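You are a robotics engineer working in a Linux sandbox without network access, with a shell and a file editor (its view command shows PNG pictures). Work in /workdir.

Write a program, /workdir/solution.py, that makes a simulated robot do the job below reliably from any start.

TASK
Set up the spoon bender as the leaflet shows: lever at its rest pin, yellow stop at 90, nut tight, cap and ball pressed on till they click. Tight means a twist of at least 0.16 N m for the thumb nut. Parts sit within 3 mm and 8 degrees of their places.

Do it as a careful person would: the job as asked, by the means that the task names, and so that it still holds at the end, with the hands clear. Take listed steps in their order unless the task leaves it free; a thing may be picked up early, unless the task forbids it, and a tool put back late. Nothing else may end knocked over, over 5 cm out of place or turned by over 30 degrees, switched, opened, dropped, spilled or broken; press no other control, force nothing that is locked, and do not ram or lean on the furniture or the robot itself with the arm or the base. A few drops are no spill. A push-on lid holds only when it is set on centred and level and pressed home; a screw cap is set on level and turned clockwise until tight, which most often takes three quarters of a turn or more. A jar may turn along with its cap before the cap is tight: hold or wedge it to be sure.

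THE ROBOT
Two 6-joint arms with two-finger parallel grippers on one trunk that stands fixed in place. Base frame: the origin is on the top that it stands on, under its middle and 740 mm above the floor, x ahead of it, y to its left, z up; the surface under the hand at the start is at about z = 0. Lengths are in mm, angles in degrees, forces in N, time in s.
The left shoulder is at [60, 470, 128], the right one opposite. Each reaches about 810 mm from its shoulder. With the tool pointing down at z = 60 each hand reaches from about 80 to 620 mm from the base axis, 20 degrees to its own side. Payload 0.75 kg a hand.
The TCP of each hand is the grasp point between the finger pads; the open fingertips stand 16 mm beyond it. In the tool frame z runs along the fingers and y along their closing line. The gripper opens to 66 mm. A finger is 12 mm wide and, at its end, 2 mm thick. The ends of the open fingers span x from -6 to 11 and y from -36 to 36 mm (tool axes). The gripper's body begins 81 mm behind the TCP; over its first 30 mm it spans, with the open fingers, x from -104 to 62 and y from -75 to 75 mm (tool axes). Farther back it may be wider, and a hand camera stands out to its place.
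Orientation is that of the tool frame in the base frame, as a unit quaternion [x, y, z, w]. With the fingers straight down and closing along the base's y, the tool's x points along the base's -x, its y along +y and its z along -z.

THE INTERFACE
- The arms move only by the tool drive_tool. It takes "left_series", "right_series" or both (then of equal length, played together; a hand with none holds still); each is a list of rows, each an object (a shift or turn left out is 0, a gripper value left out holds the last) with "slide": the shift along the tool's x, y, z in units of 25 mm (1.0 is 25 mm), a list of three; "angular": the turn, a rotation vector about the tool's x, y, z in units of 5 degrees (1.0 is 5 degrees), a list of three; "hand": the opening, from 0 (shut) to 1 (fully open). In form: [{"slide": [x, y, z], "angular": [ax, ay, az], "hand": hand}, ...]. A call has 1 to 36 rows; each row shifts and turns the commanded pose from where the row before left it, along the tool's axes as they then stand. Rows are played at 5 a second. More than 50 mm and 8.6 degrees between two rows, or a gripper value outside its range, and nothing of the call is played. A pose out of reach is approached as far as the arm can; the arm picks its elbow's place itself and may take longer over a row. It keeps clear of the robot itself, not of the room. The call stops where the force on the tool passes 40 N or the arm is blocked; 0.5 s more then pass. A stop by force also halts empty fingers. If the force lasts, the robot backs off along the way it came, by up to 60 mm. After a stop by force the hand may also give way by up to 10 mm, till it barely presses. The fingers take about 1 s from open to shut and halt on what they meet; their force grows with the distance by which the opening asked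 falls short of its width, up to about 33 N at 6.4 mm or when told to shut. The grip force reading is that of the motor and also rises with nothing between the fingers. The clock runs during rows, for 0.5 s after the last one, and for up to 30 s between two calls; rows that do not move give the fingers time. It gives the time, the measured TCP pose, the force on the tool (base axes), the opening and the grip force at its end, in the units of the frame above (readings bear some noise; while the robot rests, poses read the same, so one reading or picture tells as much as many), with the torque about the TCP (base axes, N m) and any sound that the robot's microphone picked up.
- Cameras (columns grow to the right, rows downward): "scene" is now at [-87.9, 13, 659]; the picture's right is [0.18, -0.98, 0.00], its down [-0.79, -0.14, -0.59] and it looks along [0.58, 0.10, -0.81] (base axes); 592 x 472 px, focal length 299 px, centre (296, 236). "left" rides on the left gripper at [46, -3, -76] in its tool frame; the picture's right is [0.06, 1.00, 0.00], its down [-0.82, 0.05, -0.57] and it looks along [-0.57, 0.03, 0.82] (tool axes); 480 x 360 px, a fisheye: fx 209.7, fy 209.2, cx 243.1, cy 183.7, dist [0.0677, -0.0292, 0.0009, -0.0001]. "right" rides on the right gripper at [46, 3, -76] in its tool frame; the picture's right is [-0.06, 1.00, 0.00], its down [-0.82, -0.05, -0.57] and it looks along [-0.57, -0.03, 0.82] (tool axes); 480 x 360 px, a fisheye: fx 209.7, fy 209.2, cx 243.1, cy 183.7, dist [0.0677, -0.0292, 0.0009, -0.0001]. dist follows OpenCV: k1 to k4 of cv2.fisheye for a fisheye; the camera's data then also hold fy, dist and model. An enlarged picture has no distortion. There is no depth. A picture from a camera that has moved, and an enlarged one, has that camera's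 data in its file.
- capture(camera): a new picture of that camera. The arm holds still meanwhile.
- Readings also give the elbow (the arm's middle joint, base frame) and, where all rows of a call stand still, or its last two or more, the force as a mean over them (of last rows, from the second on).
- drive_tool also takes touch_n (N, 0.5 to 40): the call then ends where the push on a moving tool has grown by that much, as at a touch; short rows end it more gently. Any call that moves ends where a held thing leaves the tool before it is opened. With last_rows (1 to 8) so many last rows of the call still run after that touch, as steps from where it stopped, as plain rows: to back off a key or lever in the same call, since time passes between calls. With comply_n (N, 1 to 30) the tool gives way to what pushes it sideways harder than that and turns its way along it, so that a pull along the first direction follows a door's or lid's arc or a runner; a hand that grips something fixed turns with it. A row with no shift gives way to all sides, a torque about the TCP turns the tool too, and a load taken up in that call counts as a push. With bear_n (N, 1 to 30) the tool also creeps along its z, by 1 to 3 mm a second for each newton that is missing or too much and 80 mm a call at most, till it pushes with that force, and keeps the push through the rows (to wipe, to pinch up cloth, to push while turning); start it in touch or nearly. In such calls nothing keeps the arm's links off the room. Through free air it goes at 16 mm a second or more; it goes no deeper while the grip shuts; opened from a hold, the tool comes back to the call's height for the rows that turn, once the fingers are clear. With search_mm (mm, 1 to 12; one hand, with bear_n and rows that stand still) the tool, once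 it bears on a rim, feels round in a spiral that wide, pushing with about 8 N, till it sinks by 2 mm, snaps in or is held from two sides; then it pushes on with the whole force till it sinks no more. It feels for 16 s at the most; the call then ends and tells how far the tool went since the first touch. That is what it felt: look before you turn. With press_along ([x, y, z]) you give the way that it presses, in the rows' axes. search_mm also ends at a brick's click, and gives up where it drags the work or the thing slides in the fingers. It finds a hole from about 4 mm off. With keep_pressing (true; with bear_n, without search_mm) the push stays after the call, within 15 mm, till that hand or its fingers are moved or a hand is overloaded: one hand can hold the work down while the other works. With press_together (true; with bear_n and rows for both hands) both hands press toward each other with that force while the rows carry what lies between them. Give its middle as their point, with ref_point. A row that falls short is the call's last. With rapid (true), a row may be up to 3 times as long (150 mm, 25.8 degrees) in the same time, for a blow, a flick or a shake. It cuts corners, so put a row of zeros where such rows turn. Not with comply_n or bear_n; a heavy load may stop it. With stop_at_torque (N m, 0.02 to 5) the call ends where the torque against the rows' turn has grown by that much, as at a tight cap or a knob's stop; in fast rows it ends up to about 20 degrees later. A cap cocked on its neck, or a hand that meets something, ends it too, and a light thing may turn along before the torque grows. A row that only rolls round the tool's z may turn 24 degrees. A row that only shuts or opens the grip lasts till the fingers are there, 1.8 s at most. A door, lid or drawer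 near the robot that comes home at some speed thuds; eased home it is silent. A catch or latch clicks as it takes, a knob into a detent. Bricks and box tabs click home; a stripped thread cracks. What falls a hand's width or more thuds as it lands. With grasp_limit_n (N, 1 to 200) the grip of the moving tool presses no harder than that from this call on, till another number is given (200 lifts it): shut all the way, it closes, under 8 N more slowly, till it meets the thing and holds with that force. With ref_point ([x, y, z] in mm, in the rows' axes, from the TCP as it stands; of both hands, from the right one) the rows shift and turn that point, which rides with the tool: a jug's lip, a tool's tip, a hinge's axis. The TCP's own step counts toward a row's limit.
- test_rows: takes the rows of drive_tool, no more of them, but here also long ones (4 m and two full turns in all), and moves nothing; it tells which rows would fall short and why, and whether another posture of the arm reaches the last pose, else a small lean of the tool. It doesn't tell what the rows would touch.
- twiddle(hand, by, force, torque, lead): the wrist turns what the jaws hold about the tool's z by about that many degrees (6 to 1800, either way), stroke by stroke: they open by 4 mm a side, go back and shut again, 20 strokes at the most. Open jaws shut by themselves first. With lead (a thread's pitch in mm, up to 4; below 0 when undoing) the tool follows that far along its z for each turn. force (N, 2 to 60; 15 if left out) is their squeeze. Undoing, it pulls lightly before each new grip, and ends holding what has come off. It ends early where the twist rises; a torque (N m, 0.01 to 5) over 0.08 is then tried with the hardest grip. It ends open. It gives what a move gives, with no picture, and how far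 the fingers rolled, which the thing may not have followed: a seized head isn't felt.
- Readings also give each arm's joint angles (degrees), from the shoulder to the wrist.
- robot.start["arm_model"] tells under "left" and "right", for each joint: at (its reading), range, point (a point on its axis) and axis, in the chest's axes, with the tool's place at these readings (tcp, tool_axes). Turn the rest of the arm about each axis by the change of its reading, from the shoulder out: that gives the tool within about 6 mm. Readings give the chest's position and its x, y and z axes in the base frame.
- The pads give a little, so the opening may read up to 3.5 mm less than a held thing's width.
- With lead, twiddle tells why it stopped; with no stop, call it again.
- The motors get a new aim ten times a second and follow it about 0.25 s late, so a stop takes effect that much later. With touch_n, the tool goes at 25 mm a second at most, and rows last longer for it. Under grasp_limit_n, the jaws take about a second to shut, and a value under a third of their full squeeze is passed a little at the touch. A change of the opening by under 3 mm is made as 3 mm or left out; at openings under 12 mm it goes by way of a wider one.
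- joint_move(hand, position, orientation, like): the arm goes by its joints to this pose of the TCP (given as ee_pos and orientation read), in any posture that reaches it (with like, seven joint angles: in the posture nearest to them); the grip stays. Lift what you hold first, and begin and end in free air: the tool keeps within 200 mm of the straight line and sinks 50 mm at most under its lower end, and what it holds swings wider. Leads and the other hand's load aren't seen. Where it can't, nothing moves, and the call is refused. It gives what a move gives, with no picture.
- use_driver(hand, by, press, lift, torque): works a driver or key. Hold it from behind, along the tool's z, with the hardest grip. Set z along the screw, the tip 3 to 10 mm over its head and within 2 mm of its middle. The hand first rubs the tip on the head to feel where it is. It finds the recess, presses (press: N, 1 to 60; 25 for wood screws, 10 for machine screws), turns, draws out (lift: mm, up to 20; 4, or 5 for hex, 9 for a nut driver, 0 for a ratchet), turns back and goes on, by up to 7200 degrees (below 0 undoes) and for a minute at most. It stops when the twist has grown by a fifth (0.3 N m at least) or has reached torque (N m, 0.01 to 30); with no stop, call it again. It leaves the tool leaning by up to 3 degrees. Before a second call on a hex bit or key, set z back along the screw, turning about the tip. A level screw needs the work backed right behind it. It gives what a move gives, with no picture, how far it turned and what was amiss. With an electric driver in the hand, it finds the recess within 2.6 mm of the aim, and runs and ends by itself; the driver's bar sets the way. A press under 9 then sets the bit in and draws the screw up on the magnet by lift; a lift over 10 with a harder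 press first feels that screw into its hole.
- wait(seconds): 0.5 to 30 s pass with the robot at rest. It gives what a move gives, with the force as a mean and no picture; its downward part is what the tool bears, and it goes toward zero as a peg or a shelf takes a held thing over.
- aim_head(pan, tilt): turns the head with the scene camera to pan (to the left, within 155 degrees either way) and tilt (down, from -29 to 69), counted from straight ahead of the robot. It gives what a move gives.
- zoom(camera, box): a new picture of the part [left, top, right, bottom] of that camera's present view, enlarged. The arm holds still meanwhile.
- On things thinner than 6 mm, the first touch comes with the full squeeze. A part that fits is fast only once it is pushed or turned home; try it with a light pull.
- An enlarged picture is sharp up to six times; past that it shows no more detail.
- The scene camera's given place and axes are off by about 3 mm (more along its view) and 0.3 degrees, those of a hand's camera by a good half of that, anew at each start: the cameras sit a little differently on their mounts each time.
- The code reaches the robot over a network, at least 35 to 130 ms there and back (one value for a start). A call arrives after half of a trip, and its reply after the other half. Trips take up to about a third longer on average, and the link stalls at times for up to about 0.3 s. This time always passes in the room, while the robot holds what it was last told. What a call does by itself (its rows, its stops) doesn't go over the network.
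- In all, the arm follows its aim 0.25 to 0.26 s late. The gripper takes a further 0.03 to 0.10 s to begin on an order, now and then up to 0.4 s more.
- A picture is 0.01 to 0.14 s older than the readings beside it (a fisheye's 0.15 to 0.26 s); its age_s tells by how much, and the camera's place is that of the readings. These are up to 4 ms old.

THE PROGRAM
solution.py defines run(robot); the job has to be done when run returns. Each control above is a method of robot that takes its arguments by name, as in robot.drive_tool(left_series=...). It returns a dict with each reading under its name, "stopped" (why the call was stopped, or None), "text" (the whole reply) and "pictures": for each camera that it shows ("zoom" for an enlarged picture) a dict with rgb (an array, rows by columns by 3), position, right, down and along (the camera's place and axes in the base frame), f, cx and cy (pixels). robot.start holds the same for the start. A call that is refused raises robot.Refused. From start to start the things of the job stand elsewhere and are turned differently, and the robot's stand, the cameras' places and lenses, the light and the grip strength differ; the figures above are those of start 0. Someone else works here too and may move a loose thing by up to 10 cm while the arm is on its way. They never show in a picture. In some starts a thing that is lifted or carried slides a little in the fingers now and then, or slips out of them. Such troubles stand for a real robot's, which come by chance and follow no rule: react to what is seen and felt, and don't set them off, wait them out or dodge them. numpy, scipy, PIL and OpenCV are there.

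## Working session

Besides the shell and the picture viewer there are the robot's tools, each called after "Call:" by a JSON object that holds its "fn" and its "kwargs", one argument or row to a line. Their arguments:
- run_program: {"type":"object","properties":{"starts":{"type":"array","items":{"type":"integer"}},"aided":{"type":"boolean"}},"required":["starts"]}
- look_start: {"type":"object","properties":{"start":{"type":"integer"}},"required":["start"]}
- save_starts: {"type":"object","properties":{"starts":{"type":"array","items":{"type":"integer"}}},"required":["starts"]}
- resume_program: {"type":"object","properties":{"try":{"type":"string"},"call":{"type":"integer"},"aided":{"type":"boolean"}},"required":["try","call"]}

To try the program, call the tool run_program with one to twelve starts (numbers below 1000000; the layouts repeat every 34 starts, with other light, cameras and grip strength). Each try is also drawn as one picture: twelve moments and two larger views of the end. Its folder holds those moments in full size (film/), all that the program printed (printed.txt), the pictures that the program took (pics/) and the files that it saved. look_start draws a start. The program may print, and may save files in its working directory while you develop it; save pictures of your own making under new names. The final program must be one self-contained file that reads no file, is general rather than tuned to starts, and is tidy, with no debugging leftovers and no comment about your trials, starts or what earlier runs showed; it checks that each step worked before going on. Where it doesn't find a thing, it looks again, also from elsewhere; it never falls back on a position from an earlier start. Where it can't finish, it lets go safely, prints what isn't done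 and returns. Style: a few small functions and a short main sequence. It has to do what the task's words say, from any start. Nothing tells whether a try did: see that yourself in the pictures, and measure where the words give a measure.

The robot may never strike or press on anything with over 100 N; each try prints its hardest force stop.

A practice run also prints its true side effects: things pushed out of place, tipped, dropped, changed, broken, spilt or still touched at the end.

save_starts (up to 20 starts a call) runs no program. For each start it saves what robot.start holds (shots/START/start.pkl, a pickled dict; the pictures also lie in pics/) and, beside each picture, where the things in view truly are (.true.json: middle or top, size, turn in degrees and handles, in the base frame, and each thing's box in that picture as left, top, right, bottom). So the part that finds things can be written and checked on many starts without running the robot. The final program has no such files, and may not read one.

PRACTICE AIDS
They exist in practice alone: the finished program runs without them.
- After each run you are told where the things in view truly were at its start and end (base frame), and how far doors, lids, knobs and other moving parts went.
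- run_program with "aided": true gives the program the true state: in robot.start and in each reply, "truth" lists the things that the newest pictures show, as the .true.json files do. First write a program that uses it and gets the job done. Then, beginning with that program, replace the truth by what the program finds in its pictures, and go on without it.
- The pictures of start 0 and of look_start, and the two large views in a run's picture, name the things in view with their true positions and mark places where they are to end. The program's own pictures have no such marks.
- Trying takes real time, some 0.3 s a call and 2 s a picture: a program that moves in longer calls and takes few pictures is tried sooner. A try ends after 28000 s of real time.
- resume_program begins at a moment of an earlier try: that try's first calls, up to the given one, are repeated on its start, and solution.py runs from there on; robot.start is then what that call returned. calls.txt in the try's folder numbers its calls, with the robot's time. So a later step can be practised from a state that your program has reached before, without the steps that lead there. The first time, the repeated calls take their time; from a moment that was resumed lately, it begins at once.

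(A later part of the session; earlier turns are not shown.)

View /workdir/runs/003_start1/pics/001_zoom.png

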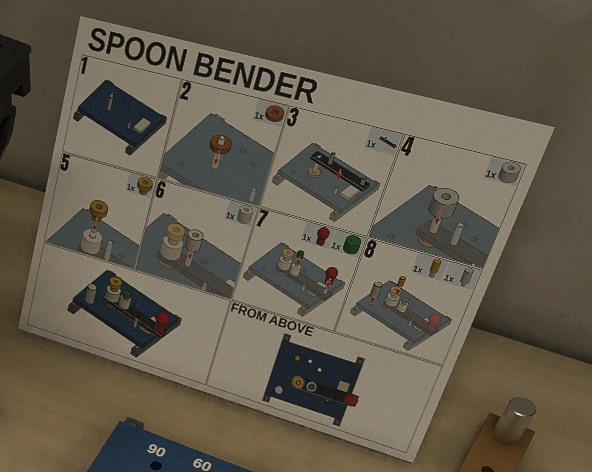

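View /workdir/runs/003_start1/pics/002_zoom.png

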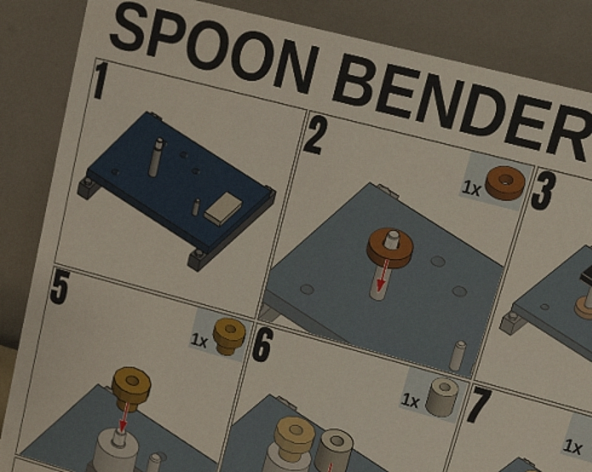

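View /workdir/runs/003_start1/pics/003_zoom.png

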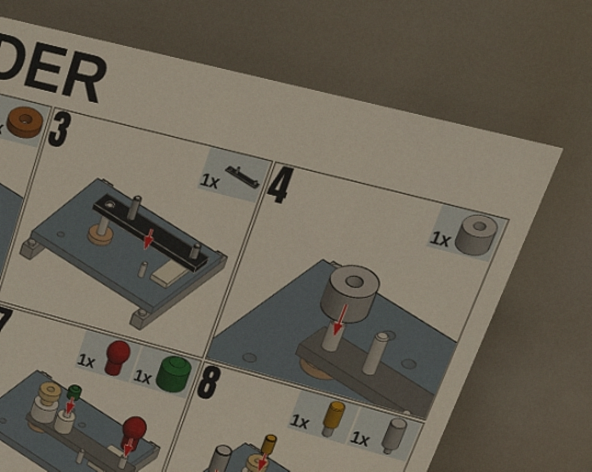

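View /workdir/runs/003_start1/pics/004_zoom.png

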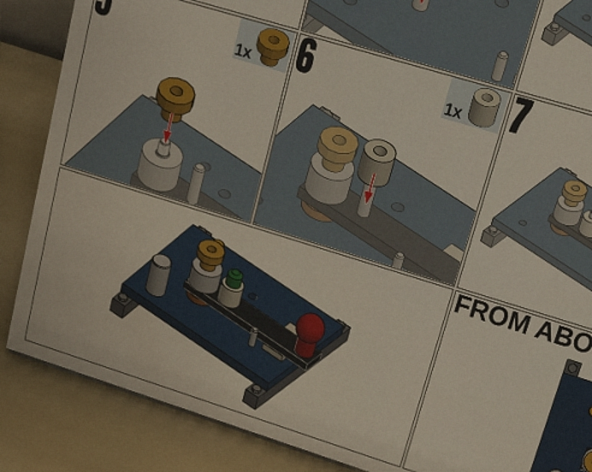

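View /workdir/runs/003_start1/pics/005_zoom.png

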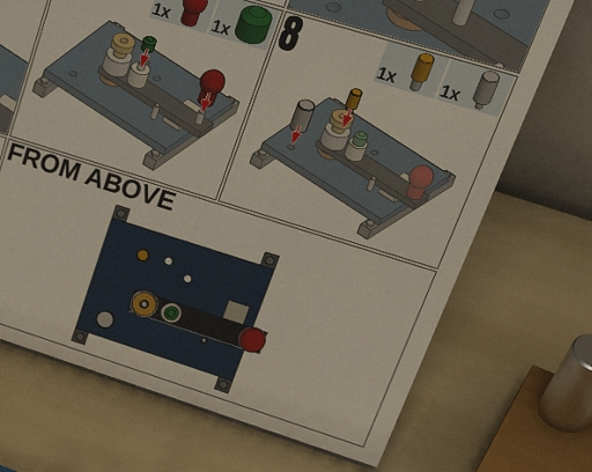

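View /workdir/runs/003_start1/pics/006_zoom.png

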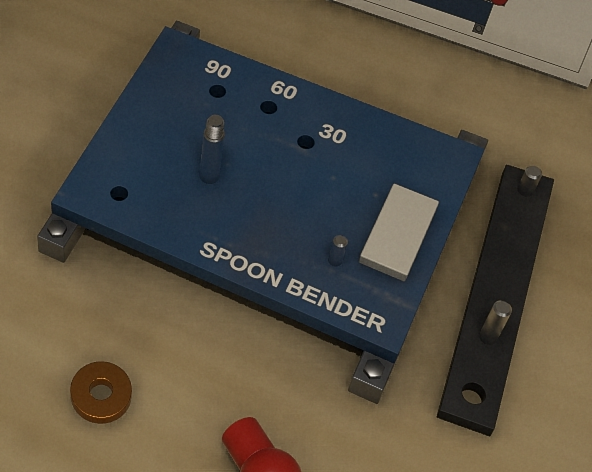

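View /workdir/runs/003_start1/film.png

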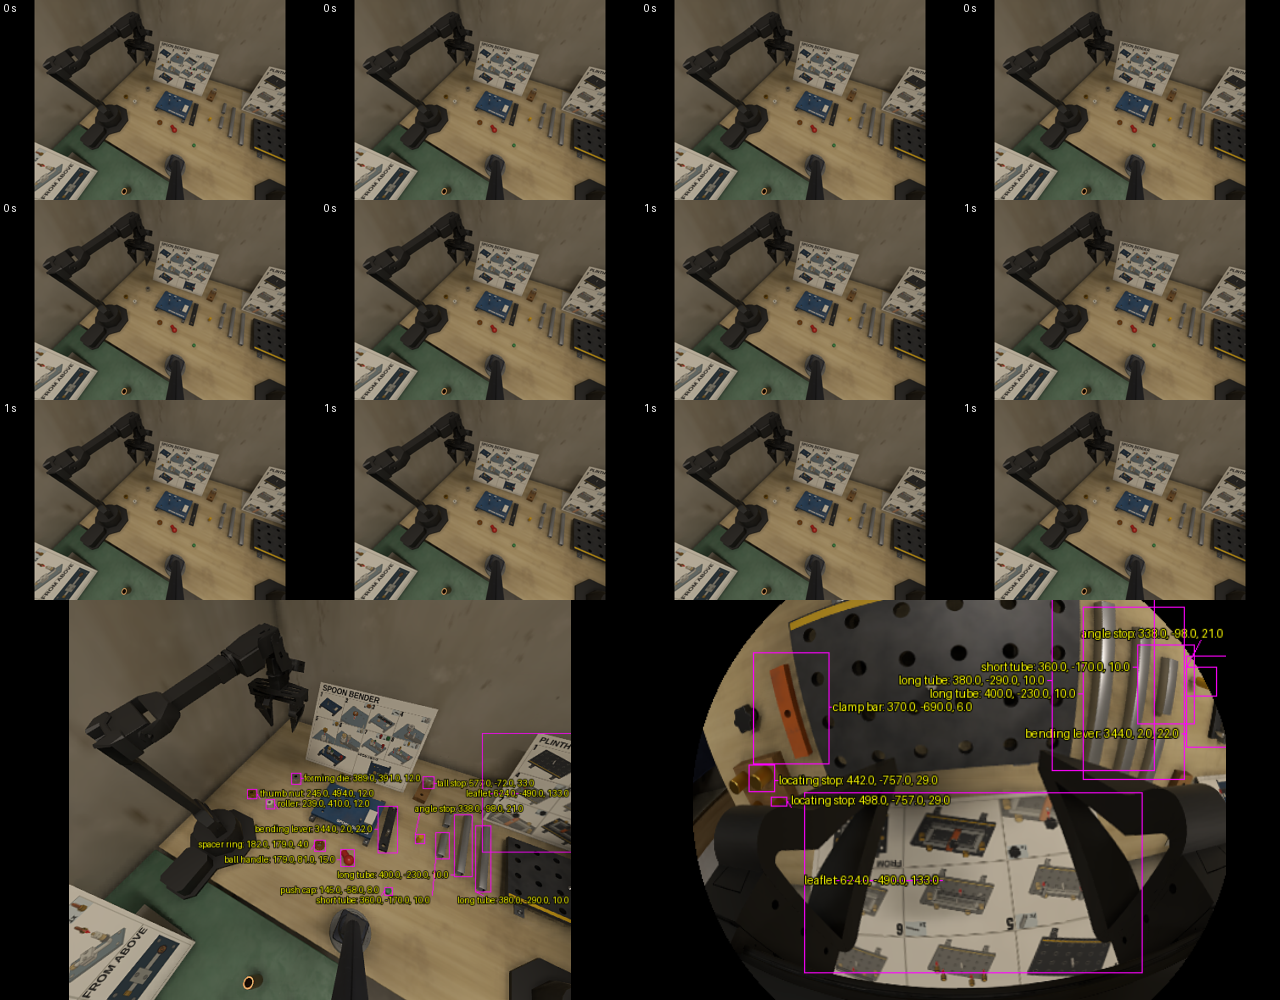

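View /workdir/runs/003_start1/pics/007_zoom.png

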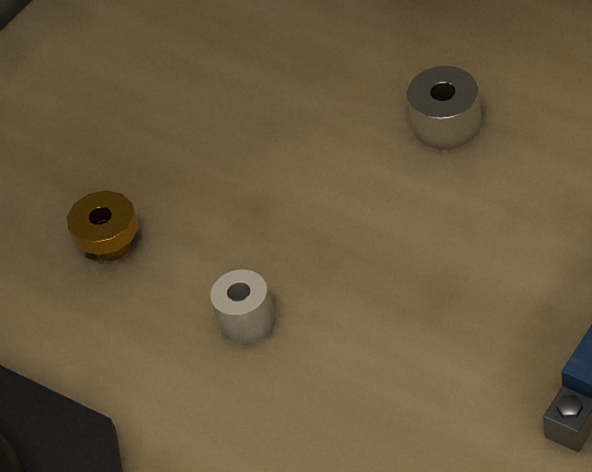

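View /workdir/runs/003_start1/pics/008_zoom.png

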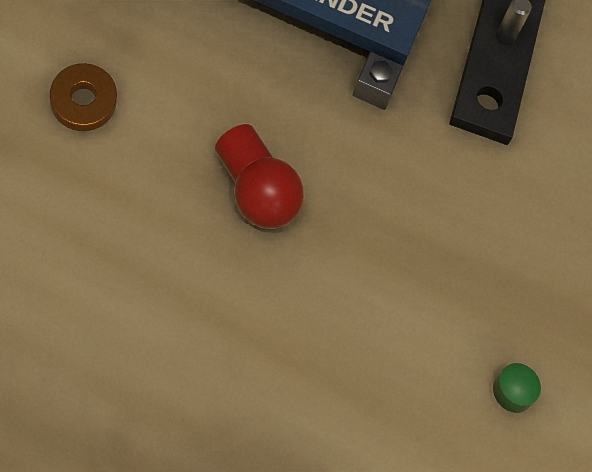

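View /workdir/runs/003_start1/pics/009_zoom.png

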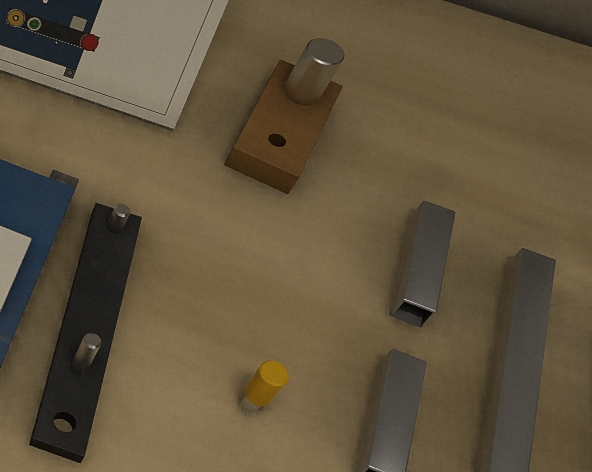

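```bash
cd /workdir; mkdir -p view; python3 - <<'EOF'
import pickle,numpy as np,cv2
from PIL import Image
ims=[]
for s in range(20):
    st=pickle.load(open(f'shots/{s}/start.pkl','rb'))
    p=st['pictures']['scene']
    im=p['rgb'].copy()
    cv2.putText(im,str(s),(10,30),0,1,(255,255,0),2)
    ims.append(im)
    print(s,st['left_ee_pos'],st['right_ee_pos'],p['position'],p['f'],st['head pan, tilt'],st['chest position'], st['pictures']['left']['f'],st['pictures']['right']['f'])
for k in range(0,20,6):
    g=ims[k:k+6]
    while len(g)<6: g.append(g[0]*0)
    Image.fromarray(np.vstack([np.hstack(g[:3]),np.hstack(g[3:])])).save(f'view/starts{k}.png')
EOF
```

```text
0 [301.7, 290.6, 318.0] [286.6, -9.7, 244.1] [-87.9  13.  659. ] 299.0 [10.2, 53.9] [0.0, 0.1, 127.8] 209.7 209.7
1 [337.7, 375.9, 298.5] [395.0, -470.1, 202.2] [-94.2  33.9 660.1] 262.1 [27.2, 53.1] [0.0, -0.1, 127.9] 209.7 209.7
2 [269.1, 414.7, 337.0] [394.5, -468.7, 201.8] [-105.4   19.6  643.8] 289.5 [19.7, 67.1] [0.0, -0.0, 128.1] 209.7 209.7
3 [302.8, 290.4, 334.2] [394.6, -470.2, 201.8] [-92.4  29.5 659.7] 232.1 [23.6, 53.4] [-0.0, -0.2, 128.0] 209.7 209.7
4 [381.6, 415.8, 245.9] [394.7, -469.6, 202.3] [-97.1  25.7 652.9] 285.4 [22.2, 58.9] [-0.1, 0.1, 128.0] 209.7 209.7
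5 [307.4, 175.7, 268.8] [285.7, -31.9, 243.4] [-92.    7.1 653.3] 258.7 [6.0, 58.5] [0.3, 0.2, 128.0] 209.7 209.7
6 [330.9, 333.7, 303.1] [286.2, -22.7, 243.5] [-94.1  24.7 655.5] 250.6 [20.6, 56.7] [0.0, -0.1, 127.9] 209.7 209.7
7 [273.7, 225.7, 307.9] [394.7, -469.7, 202.0] [-94.8  25.  654.9] 301.6 [21.0, 57.2] [0.2, 0.0, 128.0] 209.7 209.7
8 [289.8, 377.9, 314.9] [394.6, -470.3, 201.7] [-99.   18.3 648.7] 285.9 [16.7, 62.5] [0.1, 0.1, 128.2] 209.7 209.7
9 [349.1, 306.6, 284.2] [286.4, -10.5, 244.5] [-88.7   3.7 656.8] 221.9 [3.0, 55.7] [0.2, -0.1, 128.0] 209.7 209.7
10 [254.2, 333.7, 363.6] [394.5, -469.6, 202.2] [-89.3  10.2 656.8] 233.7 [8.2, 55.6] [-0.1, 0.1, 128.0] 209.7 209.7
11 [375.4, 441.5, 309.2] [286.0, -28.3, 243.2] [-88.8   2.5 656.7] 231.6 [2.0, 55.8] [0.1, 0.1, 128.1] 209.7 209.7
12 [287.6, 206.7, 288.9] [278.7, -70.0, 264.8] [-87.7  -4.1 658. ] 225.5 [-3.3, 54.7] [0.0, 0.1, 127.9] 209.7 209.7
13 [333.3, 329.8, 297.2] [287.3, -17.4, 242.9] [-96.8   3.2 648.3] 265.8 [2.8, 62.9] [0.1, -0.1, 128.0] 209.7 209.7
14 [343.3, 441.6, 332.3] [394.9, -469.8, 202.0] [-108.    22.1  642.6] 234.1 [23.1, 68.3] [-0.0, 0.1, 128.0] 209.7 209.7
15 [392.2, 422.5, 246.0] [286.5, -22.5, 243.4] [-96.2  13.3 650. ] 303.0 [11.8, 61.3] [-0.3, 0.0, 128.0] 209.7 209.7
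16 [270.5, 229.1, 309.0] [394.7, -470.7, 202.4] [-92.5  16.9 653.3] 293.1 [14.0, 57.8] [0.2, -0.1, 127.9] 209.7 209.7
17 [301.2, 387.4, 334.0] [394.5, -468.9, 201.9] [-99.6  10.3 646.5] 294.2 [9.7, 64.5] [0.1, 0.1, 127.9] 209.7 209.7
18 [325.3, 359.9, 306.2] [394.3, -469.4, 202.0] [-102.9    8.5  643.5] 249.0 [8.4, 67.4] [0.0, -0.1, 127.9] 209.7 209.7
19 [306.6, 284.5, 275.9] [285.2, -40.0, 264.5] [-87.4   8.  658.8] 240.7 [6.3, 54.1] [-0.1, 0.1, 128.0] 209.7 209.7
```

View /workdir/view/starts0.png

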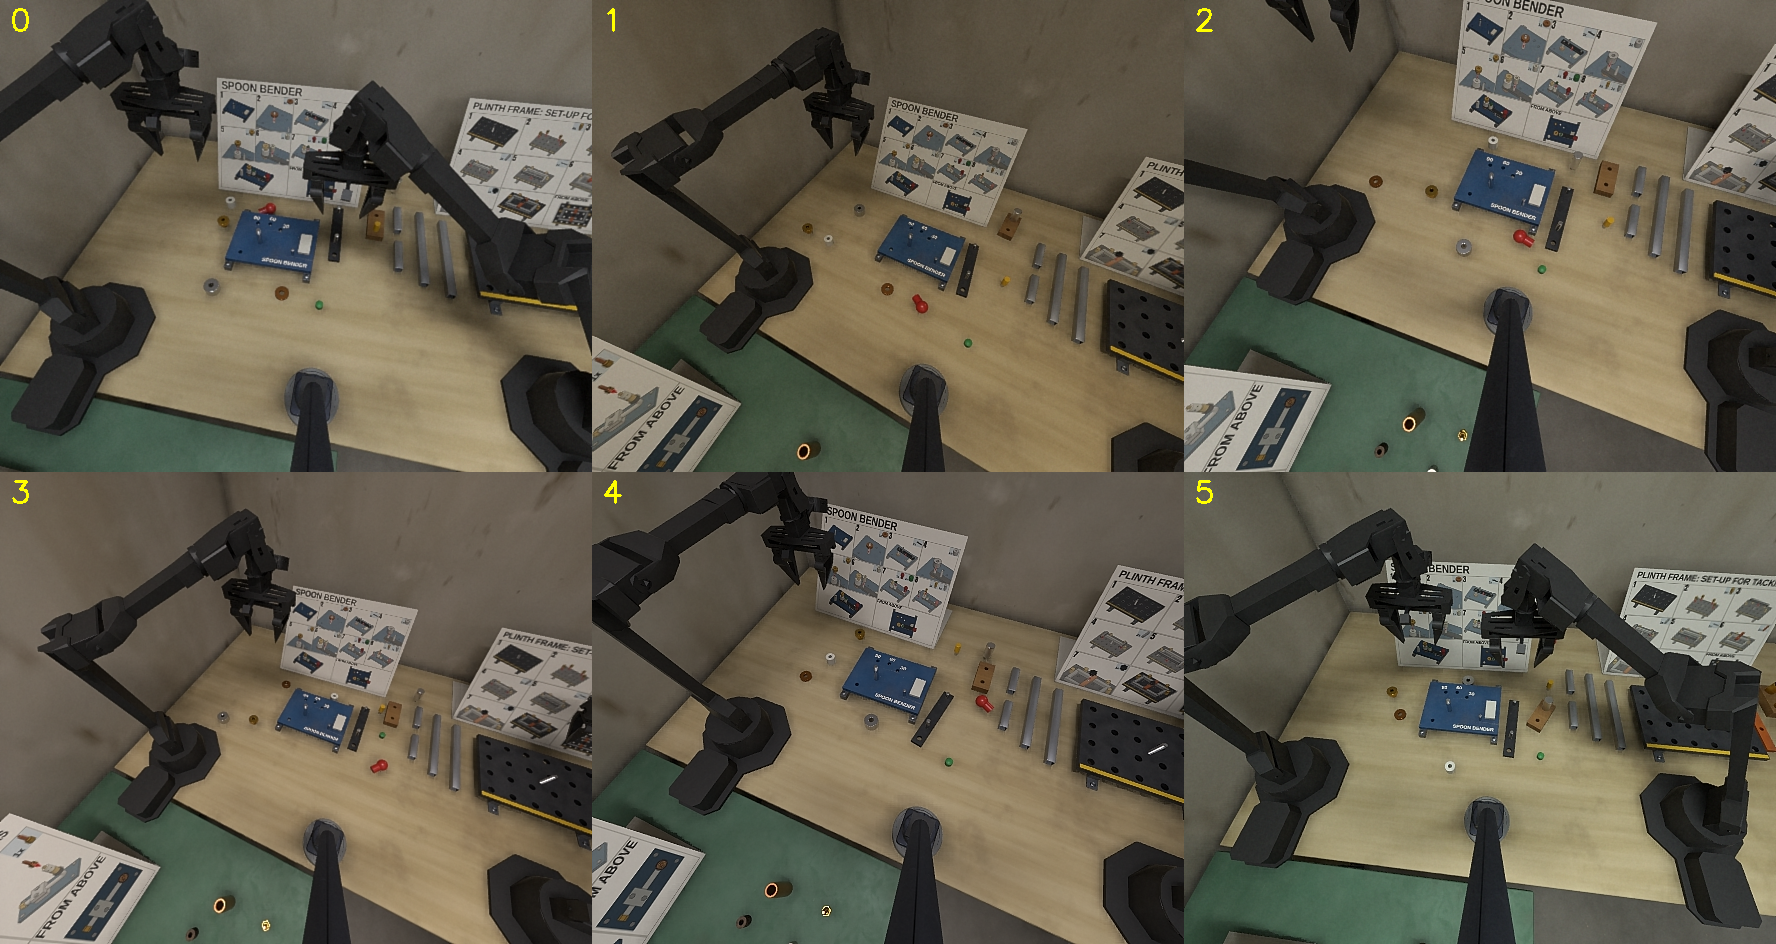

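View /workdir/view/starts6.png

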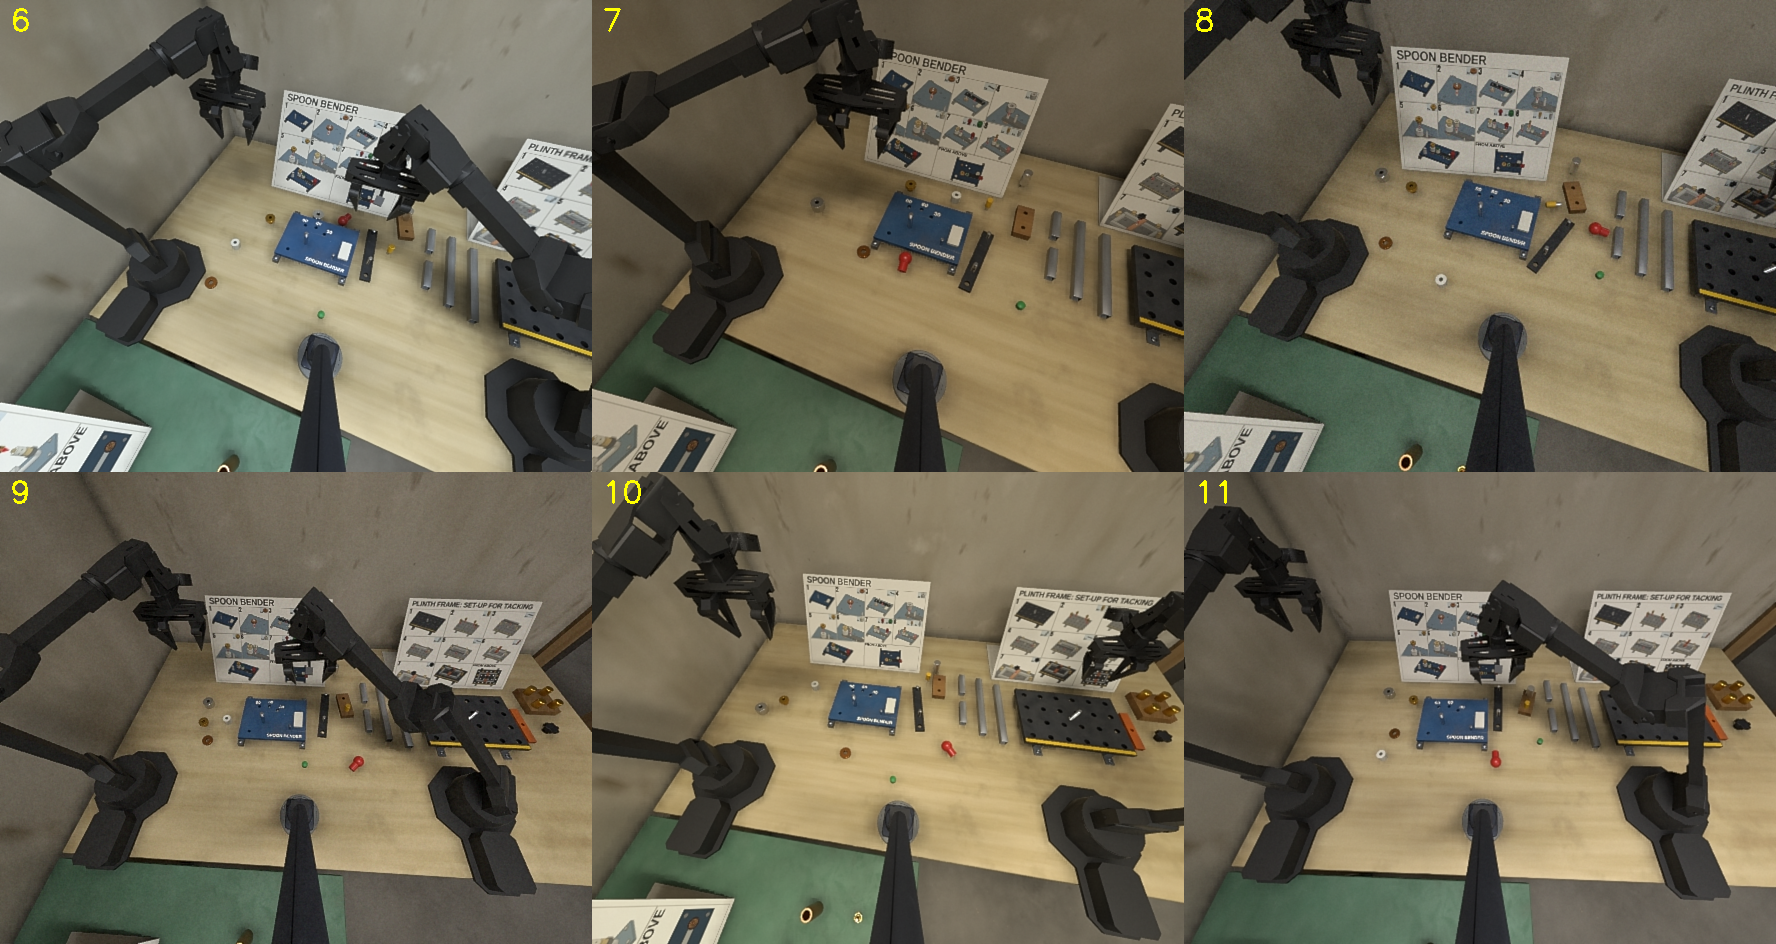

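View /workdir/view/starts12.png

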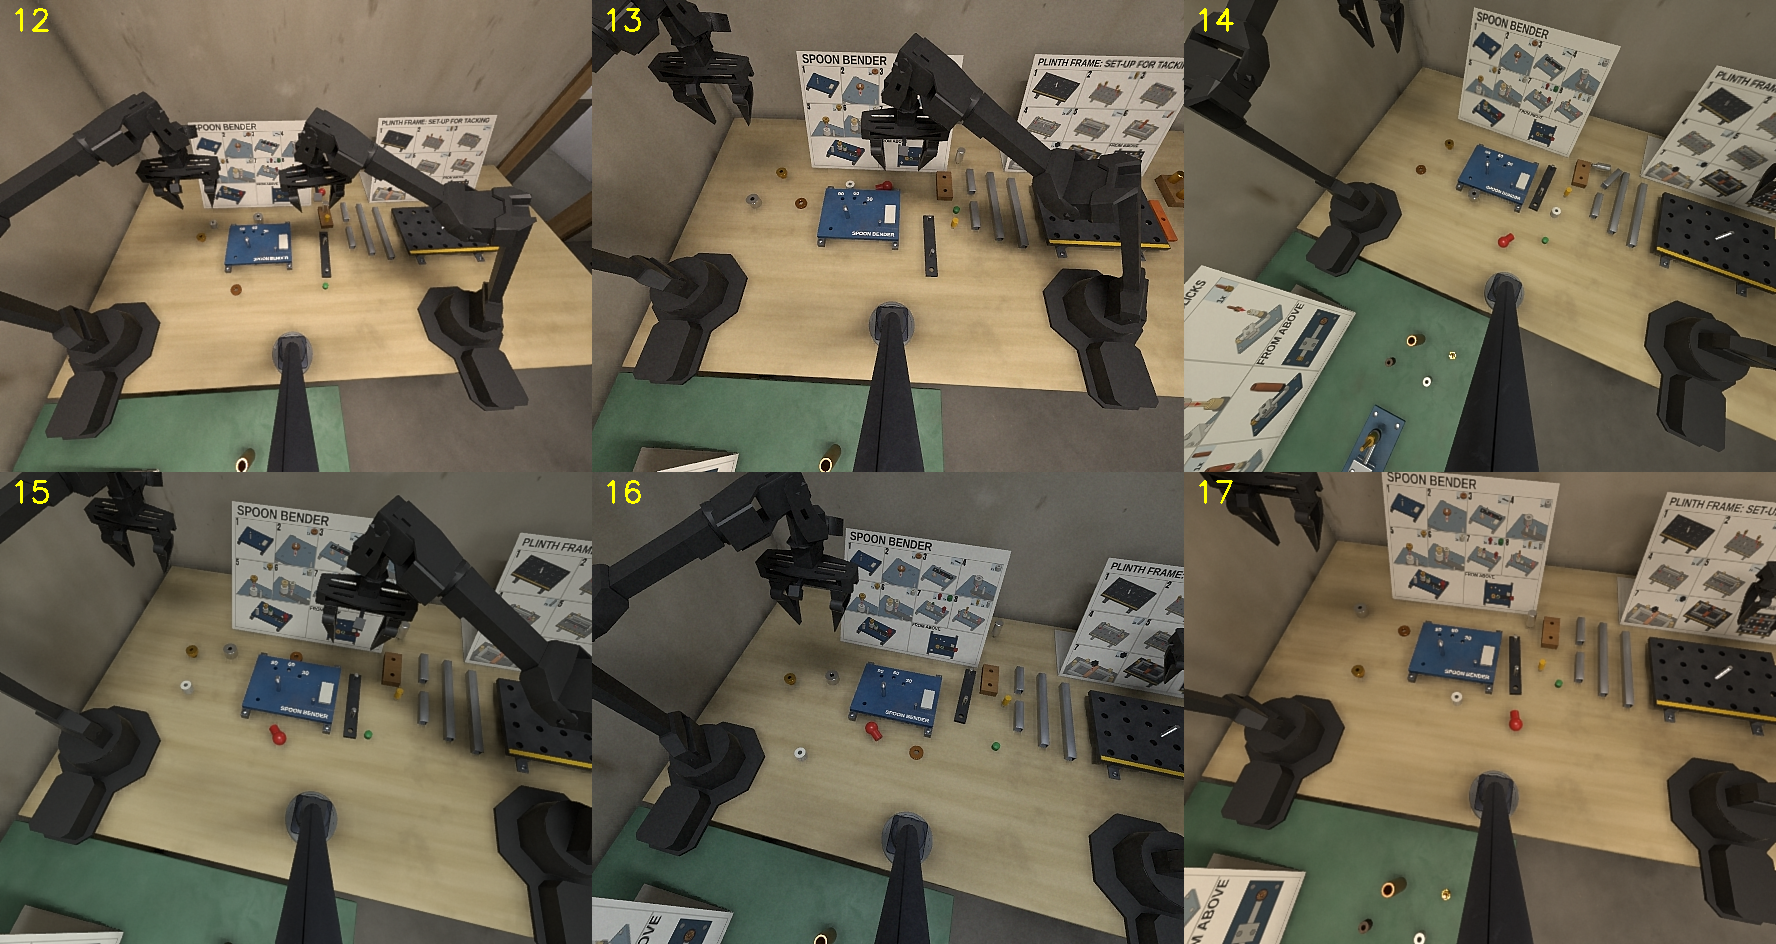

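```bash
cd /workdir; cat > solution.py <<'EOF'
import numpy as np, pickle, time
from scipy.spatial.transform import Rotation as Rot
def run(robot):
    def show(tag,r):
        print(tag, r['time_s'], r['left_ee_pos'], r['left_orientation'], r['left_joint angles'], r['left_ft_force'], r['stopped'], list(r.get('pictures',{}).keys()))
    show('start',robot.start)
    Z={'slide':[0,0,0]}
    r=robot.drive_tool(left_series=[Z]); print(r['text']); print(r.keys()); show('zero',r)
    for i in range(2):
        r=robot.drive_tool(left_series=[Z]); show('zero',r)
    r=robot.drive_tool(left_series=[{'slide':[0.5,-1.6,1.2]}]*5); show('move',r)
    r=robot.wait(seconds=1); show('wait',r)
    for i in range(2):
        r=robot.drive_tool(left_series=[Z]); show('zero',r)
    for ax in range(3):
      for sg in (1,-1):
        for i in range(6):
            s=[0,0,0]; s[ax]=sg*1/25
            r=robot.drive_tool(left_series=[{'slide':s}]); show(f'ax{ax} {sg}',r)
    r=robot.joint_move(hand='left',position=[300,200,150],orientation=[0,1,0,0]); print(r['text']); show('jm',r)
    r=robot.capture(camera='left'); print(r['text'])
    r=robot.zoom(camera='left',box=[120,60,360,240]); print(r['text']); print({k:(v if k!='rgb' else v.shape) for k,v in r['pictures']['zoom'].items()})
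    r=robot.zoom(camera='left',box=[200,160,280,220]); print(r['text']); print({k:(v if k!='rgb' else v.shape) for k,v in r['pictures']['zoom'].items()})
    r=robot.zoom(camera='left',box=[0,0,480,360]); print(r['text']); print({k:(v if k!='rgb' else v.shape) for k,v in r['pictures']['zoom'].items()})
    r=robot.test_rows(left_series=[{'slide':[0,-20,0]}]); print(r)
EOF
```

```text
(no output)
```

Call:
{"fn": "run_program", "kwargs": {
  "starts": [1]
}}

```text
start 1: the program crashed; ended at 3 s after 4 calls; force stops 0; side effects: none; picture: runs/004_start1/film.png
truly, at the start (base frame, mm): spacer ring middle [182.0, 179.0, 4.0], turned 57.0 degrees; bending lever middle [344.0, 2.0, 22.0], turned 5.0 degrees; forming die middle [389.0, 391.0, 12.0], turned -175.0 degrees; roller middle [239.0, 410.0, 12.0], turned 82.0 degrees; tall stop middle [577.0, -72.0, 33.0], turned -97.0 degrees; angle stop middle [338.0, -98.0, 21.0], turned 88.0 degrees; thumb nut middle [245.0, 494.0, 12.0], turned 178.0 degrees; push cap middle [145.0, -58.0, 8.0], turned 172.0 degrees; ball handle middle [179.0, 81.0, 15.0], turned 116.0 degrees; leaflet middle [624.0, -490.0, 133.0], turned -90.0 degrees; long tube middle [380.0, -290.0, 10.0], turned 0.0 degrees; clamp bar middle [370.0, -690.0, 6.0], turned -90.0 degrees; long tube middle [400.0, -230.0, 10.0], turned 0.0 degrees; locating stop middle [442.0, -757.0, 29.0], turned -90.0 degrees; locating stop middle [498.0, -757.0, 29.0], turned -90.0 degrees; short tube middle [360.0, -170.0, 10.0], turned 0.0 degrees
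truly, at the end (base frame, mm): spacer ring middle [182.0, 179.0, 4.0], turned 57.0 degrees; bending lever middle [344.0, 2.0, 22.0], turned 5.0 degrees; forming die middle [389.0, 391.0, 12.0], turned -175.0 degrees; roller middle [239.0, 410.0, 12.0], turned 82.0 degrees; tall stop middle [577.0, -72.0, 33.0], turned -97.0 degrees; angle stop middle [338.0, -98.0, 21.0], turned 88.0 degrees; thumb nut middle [245.0, 494.0, 12.0], turned 178.0 degrees; push cap middle [145.0, -58.0, 8.0], turned 172.0 degrees; ball handle middle [179.0, 81.0, 15.0], turned 116.0 degrees; leaflet middle [624.0, -490.0, 133.0], turned -90.0 degrees; long tube middle [380.0, -290.0, 10.0], turned 0.0 degrees; clamp bar middle [370.0, -690.0, 6.0], turned -90.0 degrees; long tube middle [400.0, -230.0, 10.0], turned 0.0 degrees; locating stop middle [442.0, -757.0, 29.0], turned -90.0 degrees; locating stop middle [498.0, -757.0, 29.0], turned -90.0 degrees; short tube middle [360.0, -170.0, 10.0], turned 0.0 degrees
5.9, 298.5] [0.001, 1.0, 0.004, -0.009] [18.8, -10.4, 0.0, 88.0, -0.1, 103.5, 18.6] [0.1, 0.2, 0.9] None ['scene', 'right', 'left']
time_s: 1.3
left_ee_pos: [337.3, 376.1, 298.6]
left_orientation: [0.001, 1.0, 0.004, -0.01]
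left_ft_force: [-2.1, 0.6, -1.7]
left_mean force: [-1.74, 0.43, -1.39]
left_ft_torque: [0.0, -0.06, 0.0]
left_gripper_width: 65.9
left_grip_force: 0.1
left_joint angles: [18.8, -10.4, 0.0, 88.0, -0.1, 103.7, 18.6]
left_elbow: [63.9, 468.9, 434.1]
right_ee_pos: [395.0, -470.2, 202.2]
right_orientation: [-0.004, 1.0, -0.001, -0.009]
right_ft_force: [1.4, 0.6, 0.1]
right_mean force: [0.51, 0.02, 0.16]
right_ft_torque: [0.01, -0.01, -0.01]
right_gripper_width: 65.9
right_grip_force: 0.0
right_joint angles: [0.0, -3.7, 0.0, 99.3, -0.1, 85.5, -0.4]
right_elbow: [100.1, -469.8, 431.0]
left joints allow a turn about the tool's z of: [190.0, -150.0]
chest position: [0.0, -0.1, 127.9]
chest axes: [[1.0, 0.0, 0.0], [0.0, 1.0, 0.0], [0.0, 0.0, 1.0]]
head pan, tilt: [27.2, 53.1]
dict_keys(['stopped', 'text', 'time_s', 'left_ee_pos', 'left_orientation', 'left_ft_force', 'left_mean force', 'left_ft_torque', 'left_gripper_width', 'left_grip_force', 'left_joint angles', 'left_elbow', 'right_ee_pos', 'right_orientation', 'right_ft_force', 'right_mean force', 'right_ft_torque', 'right_gripper_width', 'right_grip_force', 'right_joint angles', 'right_elbow', "left joints allow a turn about the tool's z of", 'chest position', 'chest axes', 'head pan, tilt', 'pictures'])
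zero 1.3 [337.3, 376.1, 298.6] [0.001, 1.0, 0.004, -0.01] [18.8, -10.4, 0.0, 88.0, -0.1, 103.7, 18.6] [-2.1, 0.6, -1.7] None []
zero 2.1 [337.3, 376.1, 298.7] [0.001, 1.0, 0.004, -0.01] [18.8, -10.4, 0.0, 88.0, -0.1, 103.7, 18.6] [-3.2, 0.7, -2.5] None []
zero 2.9 [337.3, 376.1, 298.7] [0.001, 1.0, 0.004, -0.01] [18.8, -10.4, 0.0, 88.0, -0.1, 103.7, 18.6] [-1.8, 0.2, -1.6] None []
Traceback (most recent call last):
  File "solution.py", line 11, in run
    r=robot.drive_tool(left_series=[{'slide':[0.5,-1.6,1.2]}]*5); show('move',r)
Refused: row 1 steps farther than a row can; nothing moved
```

```bash
cd /workdir; d=$(ls -d runs/* | tail -1); echo $d; cat $d/printed.txt; ls $d/pics | wc -l
```

```text
runs/004_start1
start 0.0 [337.7, 375.9, 298.5] [0.001, 1.0, 0.004, -0.009] [18.8, -10.4, 0.0, 88.0, -0.1, 103.5, 18.6] [0.1, 0.2, 0.9] None ['scene', 'right', 'left']
time_s: 1.3
left_ee_pos: [337.3, 376.1, 298.6]
left_orientation: [0.001, 1.0, 0.004, -0.01]
left_ft_force: [-2.1, 0.6, -1.7]
left_mean force: [-1.74, 0.43, -1.39]
left_ft_torque: [0.0, -0.06, 0.0]
left_gripper_width: 65.9
left_grip_force: 0.1
left_joint angles: [18.8, -10.4, 0.0, 88.0, -0.1, 103.7, 18.6]
left_elbow: [63.9, 468.9, 434.1]
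right_ee_pos: [395.0, -470.2, 202.2]
right_orientation: [-0.004, 1.0, -0.001, -0.009]
right_ft_force: [1.4, 0.6, 0.1]
right_mean force: [0.51, 0.02, 0.16]
right_ft_torque: [0.01, -0.01, -0.01]
right_gripper_width: 65.9
right_grip_force: 0.0
right_joint angles: [0.0, -3.7, 0.0, 99.3, -0.1, 85.5, -0.4]
right_elbow: [100.1, -469.8, 431.0]
left joints allow a turn about the tool's z of: [190.0, -150.0]
chest position: [0.0, -0.1, 127.9]
chest axes: [[1.0, 0.0, 0.0], [0.0, 1.0, 0.0], [0.0, 0.0, 1.0]]
head pan, tilt: [27.2, 53.1]
dict_keys(['stopped', 'text', 'time_s', 'left_ee_pos', 'left_orientation', 'left_ft_force', 'left_mean force', 'left_ft_torque', 'left_gripper_width', 'left_grip_force', 'left_joint angles', 'left_elbow', 'right_ee_pos', 'right_orientation', 'right_ft_force', 'right_mean force', 'right_ft_torque', 'right_gripper_width', 'right_grip_force', 'right_joint angles', 'right_elbow', "left joints allow a turn about the tool's z of", 'chest position', 'chest axes', 'head pan, tilt', 'pictures'])
zero 1.3 [337.3, 376.1, 298.6] [0.001, 1.0, 0.004, -0.01] [18.8, -10.4, 0.0, 88.0, -0.1, 103.7, 18.6] [-2.1, 0.6, -1.7] None []
zero 2.1 [337.3, 376.1, 298.7] [0.001, 1.0, 0.004, -0.01] [18.8, -10.4, 0.0, 88.0, -0.1, 103.7, 18.6] [-3.2, 0.7, -2.5] None []
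zero 2.9 [337.3, 376.1, 298.7] [0.001, 1.0, 0.004, -0.01] [18.8, -10.4, 0.0, 88.0, -0.1, 103.7, 18.6] [-1.8, 0.2, -1.6] None []
Traceback (most recent call last):
  File "solution.py", line 11, in run
    r=robot.drive_tool(left_series=[{'slide':[0.5,-1.6,1.2]}]*5); show('move',r)
Refused: row 1 steps farther than a row can; nothing moved
6
```

```bash
cd /workdir; sed -i 's/\[0.5,-1.6,1.2\]/[0.3,-1.4,1.2]/; s/print(r\[.text.\]); print(r.keys()); //; s/r=robot.joint_move(\(.*\)); print(r\[.text.\]);/r=robot.joint_move(\1);/' solution.py
```

```text
(no output)
```

Call:
{"fn": "run_program", "kwargs": {
  "starts": [1]
}}

```text
start 1: the program ran to its end; ended at 37 s after 49 calls; force stops 0; side effects: none; picture: runs/005_start1/film.png
truly, at the start (base frame, mm): spacer ring middle [182.0, 179.0, 4.0], turned 57.0 degrees; bending lever middle [344.0, 2.0, 22.0], turned 5.0 degrees; forming die middle [389.0, 391.0, 12.0], turned -175.0 degrees; roller middle [239.0, 410.0, 12.0], turned 82.0 degrees; tall stop middle [577.0, -72.0, 33.0], turned -97.0 degrees; angle stop middle [338.0, -98.0, 21.0], turned 88.0 degrees; thumb nut middle [245.0, 494.0, 12.0], turned 178.0 degrees; push cap middle [145.0, -58.0, 8.0], turned 172.0 degrees; ball handle middle [179.0, 81.0, 15.0], turned 116.0 degrees; leaflet middle [624.0, -490.0, 133.0], turned -90.0 degrees; long tube middle [380.0, -290.0, 10.0], turned 0.0 degrees; clamp bar middle [370.0, -690.0, 6.0], turned -90.0 degrees; long tube middle [400.0, -230.0, 10.0], turned 0.0 degrees; locating stop middle [442.0, -757.0, 29.0], turned -90.0 degrees; locating stop middle [498.0, -757.0, 29.0], turned -90.0 degrees; short tube middle [360.0, -170.0, 10.0], turned 0.0 degrees
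truly, at the end (base frame, mm): spacer ring middle [182.0, 179.0, 4.0], turned 57.0 degrees; bending lever middle [344.0, 2.0, 22.0], turned 5.0 degrees; forming die middle [389.0, 391.0, 12.0], turned -175.0 degrees; roller middle [239.0, 410.0, 12.0], turned 82.0 degrees; tall stop middle [577.0, -72.0, 33.0], turned -97.0 degrees; angle stop middle [338.0, -98.0, 21.0], turned 88.0 degrees; thumb nut middle [245.0, 494.0, 12.0], turned 178.0 degrees; push cap middle [145.0, -58.0, 8.0], turned 172.0 degrees; ball handle middle [179.0, 81.0, 15.0], turned 116.0 degrees; leaflet middle [624.0, -490.0, 133.0], turned -90.0 degrees; long tube middle [380.0, -290.0, 10.0], turned 0.0 degrees; clamp bar middle [370.0, -690.0, 6.0], turned -90.0 degrees; long tube middle [400.0, -230.0, 10.0], turned 0.0 degrees; leaflet middle [609.0, 208.0, 133.0], turned -88.0 degrees; locating stop middle [442.0, -757.0, 29.0], turned -90.0 degrees; locating stop middle [498.0, -757.0, 29.0], turned -90.0 degrees
44.9] [0.001, 1.0, 0.008, -0.005] [48.1, 2.5, 0.0, 103.1, -0.1, 75.5, 48.0] [-0.5, 2.0, 0.8] None []
ax2 1 30.4 [299.4, 203.2, 144.2] [0.001, 1.0, 0.007, -0.004] [48.1, 2.6, 0.0, 103.1, -0.1, 75.3, 48.0] [-0.3, 1.2, 1.9] None []
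ax2 1 31.2 [299.6, 203.0, 144.1] [0.001, 1.0, 0.006, -0.004] [48.2, 2.6, 0.0, 103.1, -0.1, 75.2, 48.0] [1.0, 0.9, 2.2] None []
ax2 -1 32.0 [299.6, 203.0, 144.0] [0.001, 1.0, 0.006, -0.004] [48.2, 2.6, 0.0, 103.1, -0.1, 75.2, 48.0] [-0.1, 0.7, 0.8] None []
ax2 -1 32.8 [299.2, 203.3, 143.9] [0.001, 1.0, 0.007, -0.005] [48.2, 2.6, 0.0, 103.2, -0.1, 75.3, 48.0] [-1.1, -0.1, 0.1] None []
ax2 -1 33.6 [298.9, 203.8, 144.0] [0.001, 1.0, 0.008, -0.006] [48.2, 2.6, 0.0, 103.2, -0.1, 75.5, 48.0] [-0.4, 1.3, -0.1] None []
ax2 -1 34.4 [298.5, 204.3, 144.0] [0.001, 1.0, 0.01, -0.007] [48.2, 2.6, 0.0, 103.1, -0.1, 75.6, 48.0] [-1.0, 2.7, -0.4] None []
ax2 -1 35.2 [297.8, 204.7, 144.0] [0.001, 1.0, 0.01, -0.008] [48.2, 2.6, 0.0, 103.1, -0.1, 75.8, 48.1] [0.0, 1.4, -1.7] None []
ax2 -1 36.0 [297.4, 205.1, 144.1] [0.001, 1.0, 0.011, -0.009] [48.2, 2.6, 0.0, 103.1, -0.1, 76.0, 48.1] [-2.0, 2.4, -1.8] None []
jm 36.8 [298.0, 204.4, 144.1] [0.001, 1.0, 0.011, -0.008] [48.2, 2.6, 0.0, 103.1, -0.1, 75.8, 48.1] [-1.4, 3.4, 0.2] None []
taken
1.61 times; it has an f, cx and cy of its own
{'position': array([252.4, 200.3, 220.6]), 'right': array([-0.0569,  0.9981,  0.0212]), 'down': array([0.8256, 0.0351, 0.5631]), 'along': array([ 0.5614,  0.0495, -0.8261]), 'f': 336.6, 'cx': 247.6, 'cy': 313.3, 'age_s': 0.218, 'rgb': (480, 480, 3)}
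5.89 times; it has an f, cx and cy of its own
{'position': array([252.4, 200.3, 220.6]), 'right': array([-0.0569,  0.9981,  0.0212]), 'down': array([0.8256, 0.0351, 0.5631]), 'along': array([ 0.5614,  0.0495, -0.8261]), 'f': 1235.9, 'cx': 259.0, 'cy': 201.6, 'age_s': 0.208, 'rgb': (480, 480, 3)}
0.53 times; it has an f, cx and cy of its own
{'position': array([252.4, 200.3, 220.6]), 'right': array([-0.0569,  0.9981,  0.0212]), 'down': array([0.8256, 0.0351, 0.5631]), 'along': array([ 0.5614,  0.0495, -0.8261]), 'f': 111.9, 'cx': 239.8, 'cy': 239.8, 'age_s': 0.231, 'rgb': (480, 480, 3)}
{'stopped': None, 'text': 'left hand would fall short: row 1 (row 1: the arm is stretched; short by 257.0 mm and 0.0 degrees; no clear posture reaches the last pose from here)', 'left hand would fall short': 'row 1 (row 1: the arm is stretched; short by 257.0 mm and 0.0 degrees; no clear posture reaches the last pose from here)', 'pictures': {}}
```

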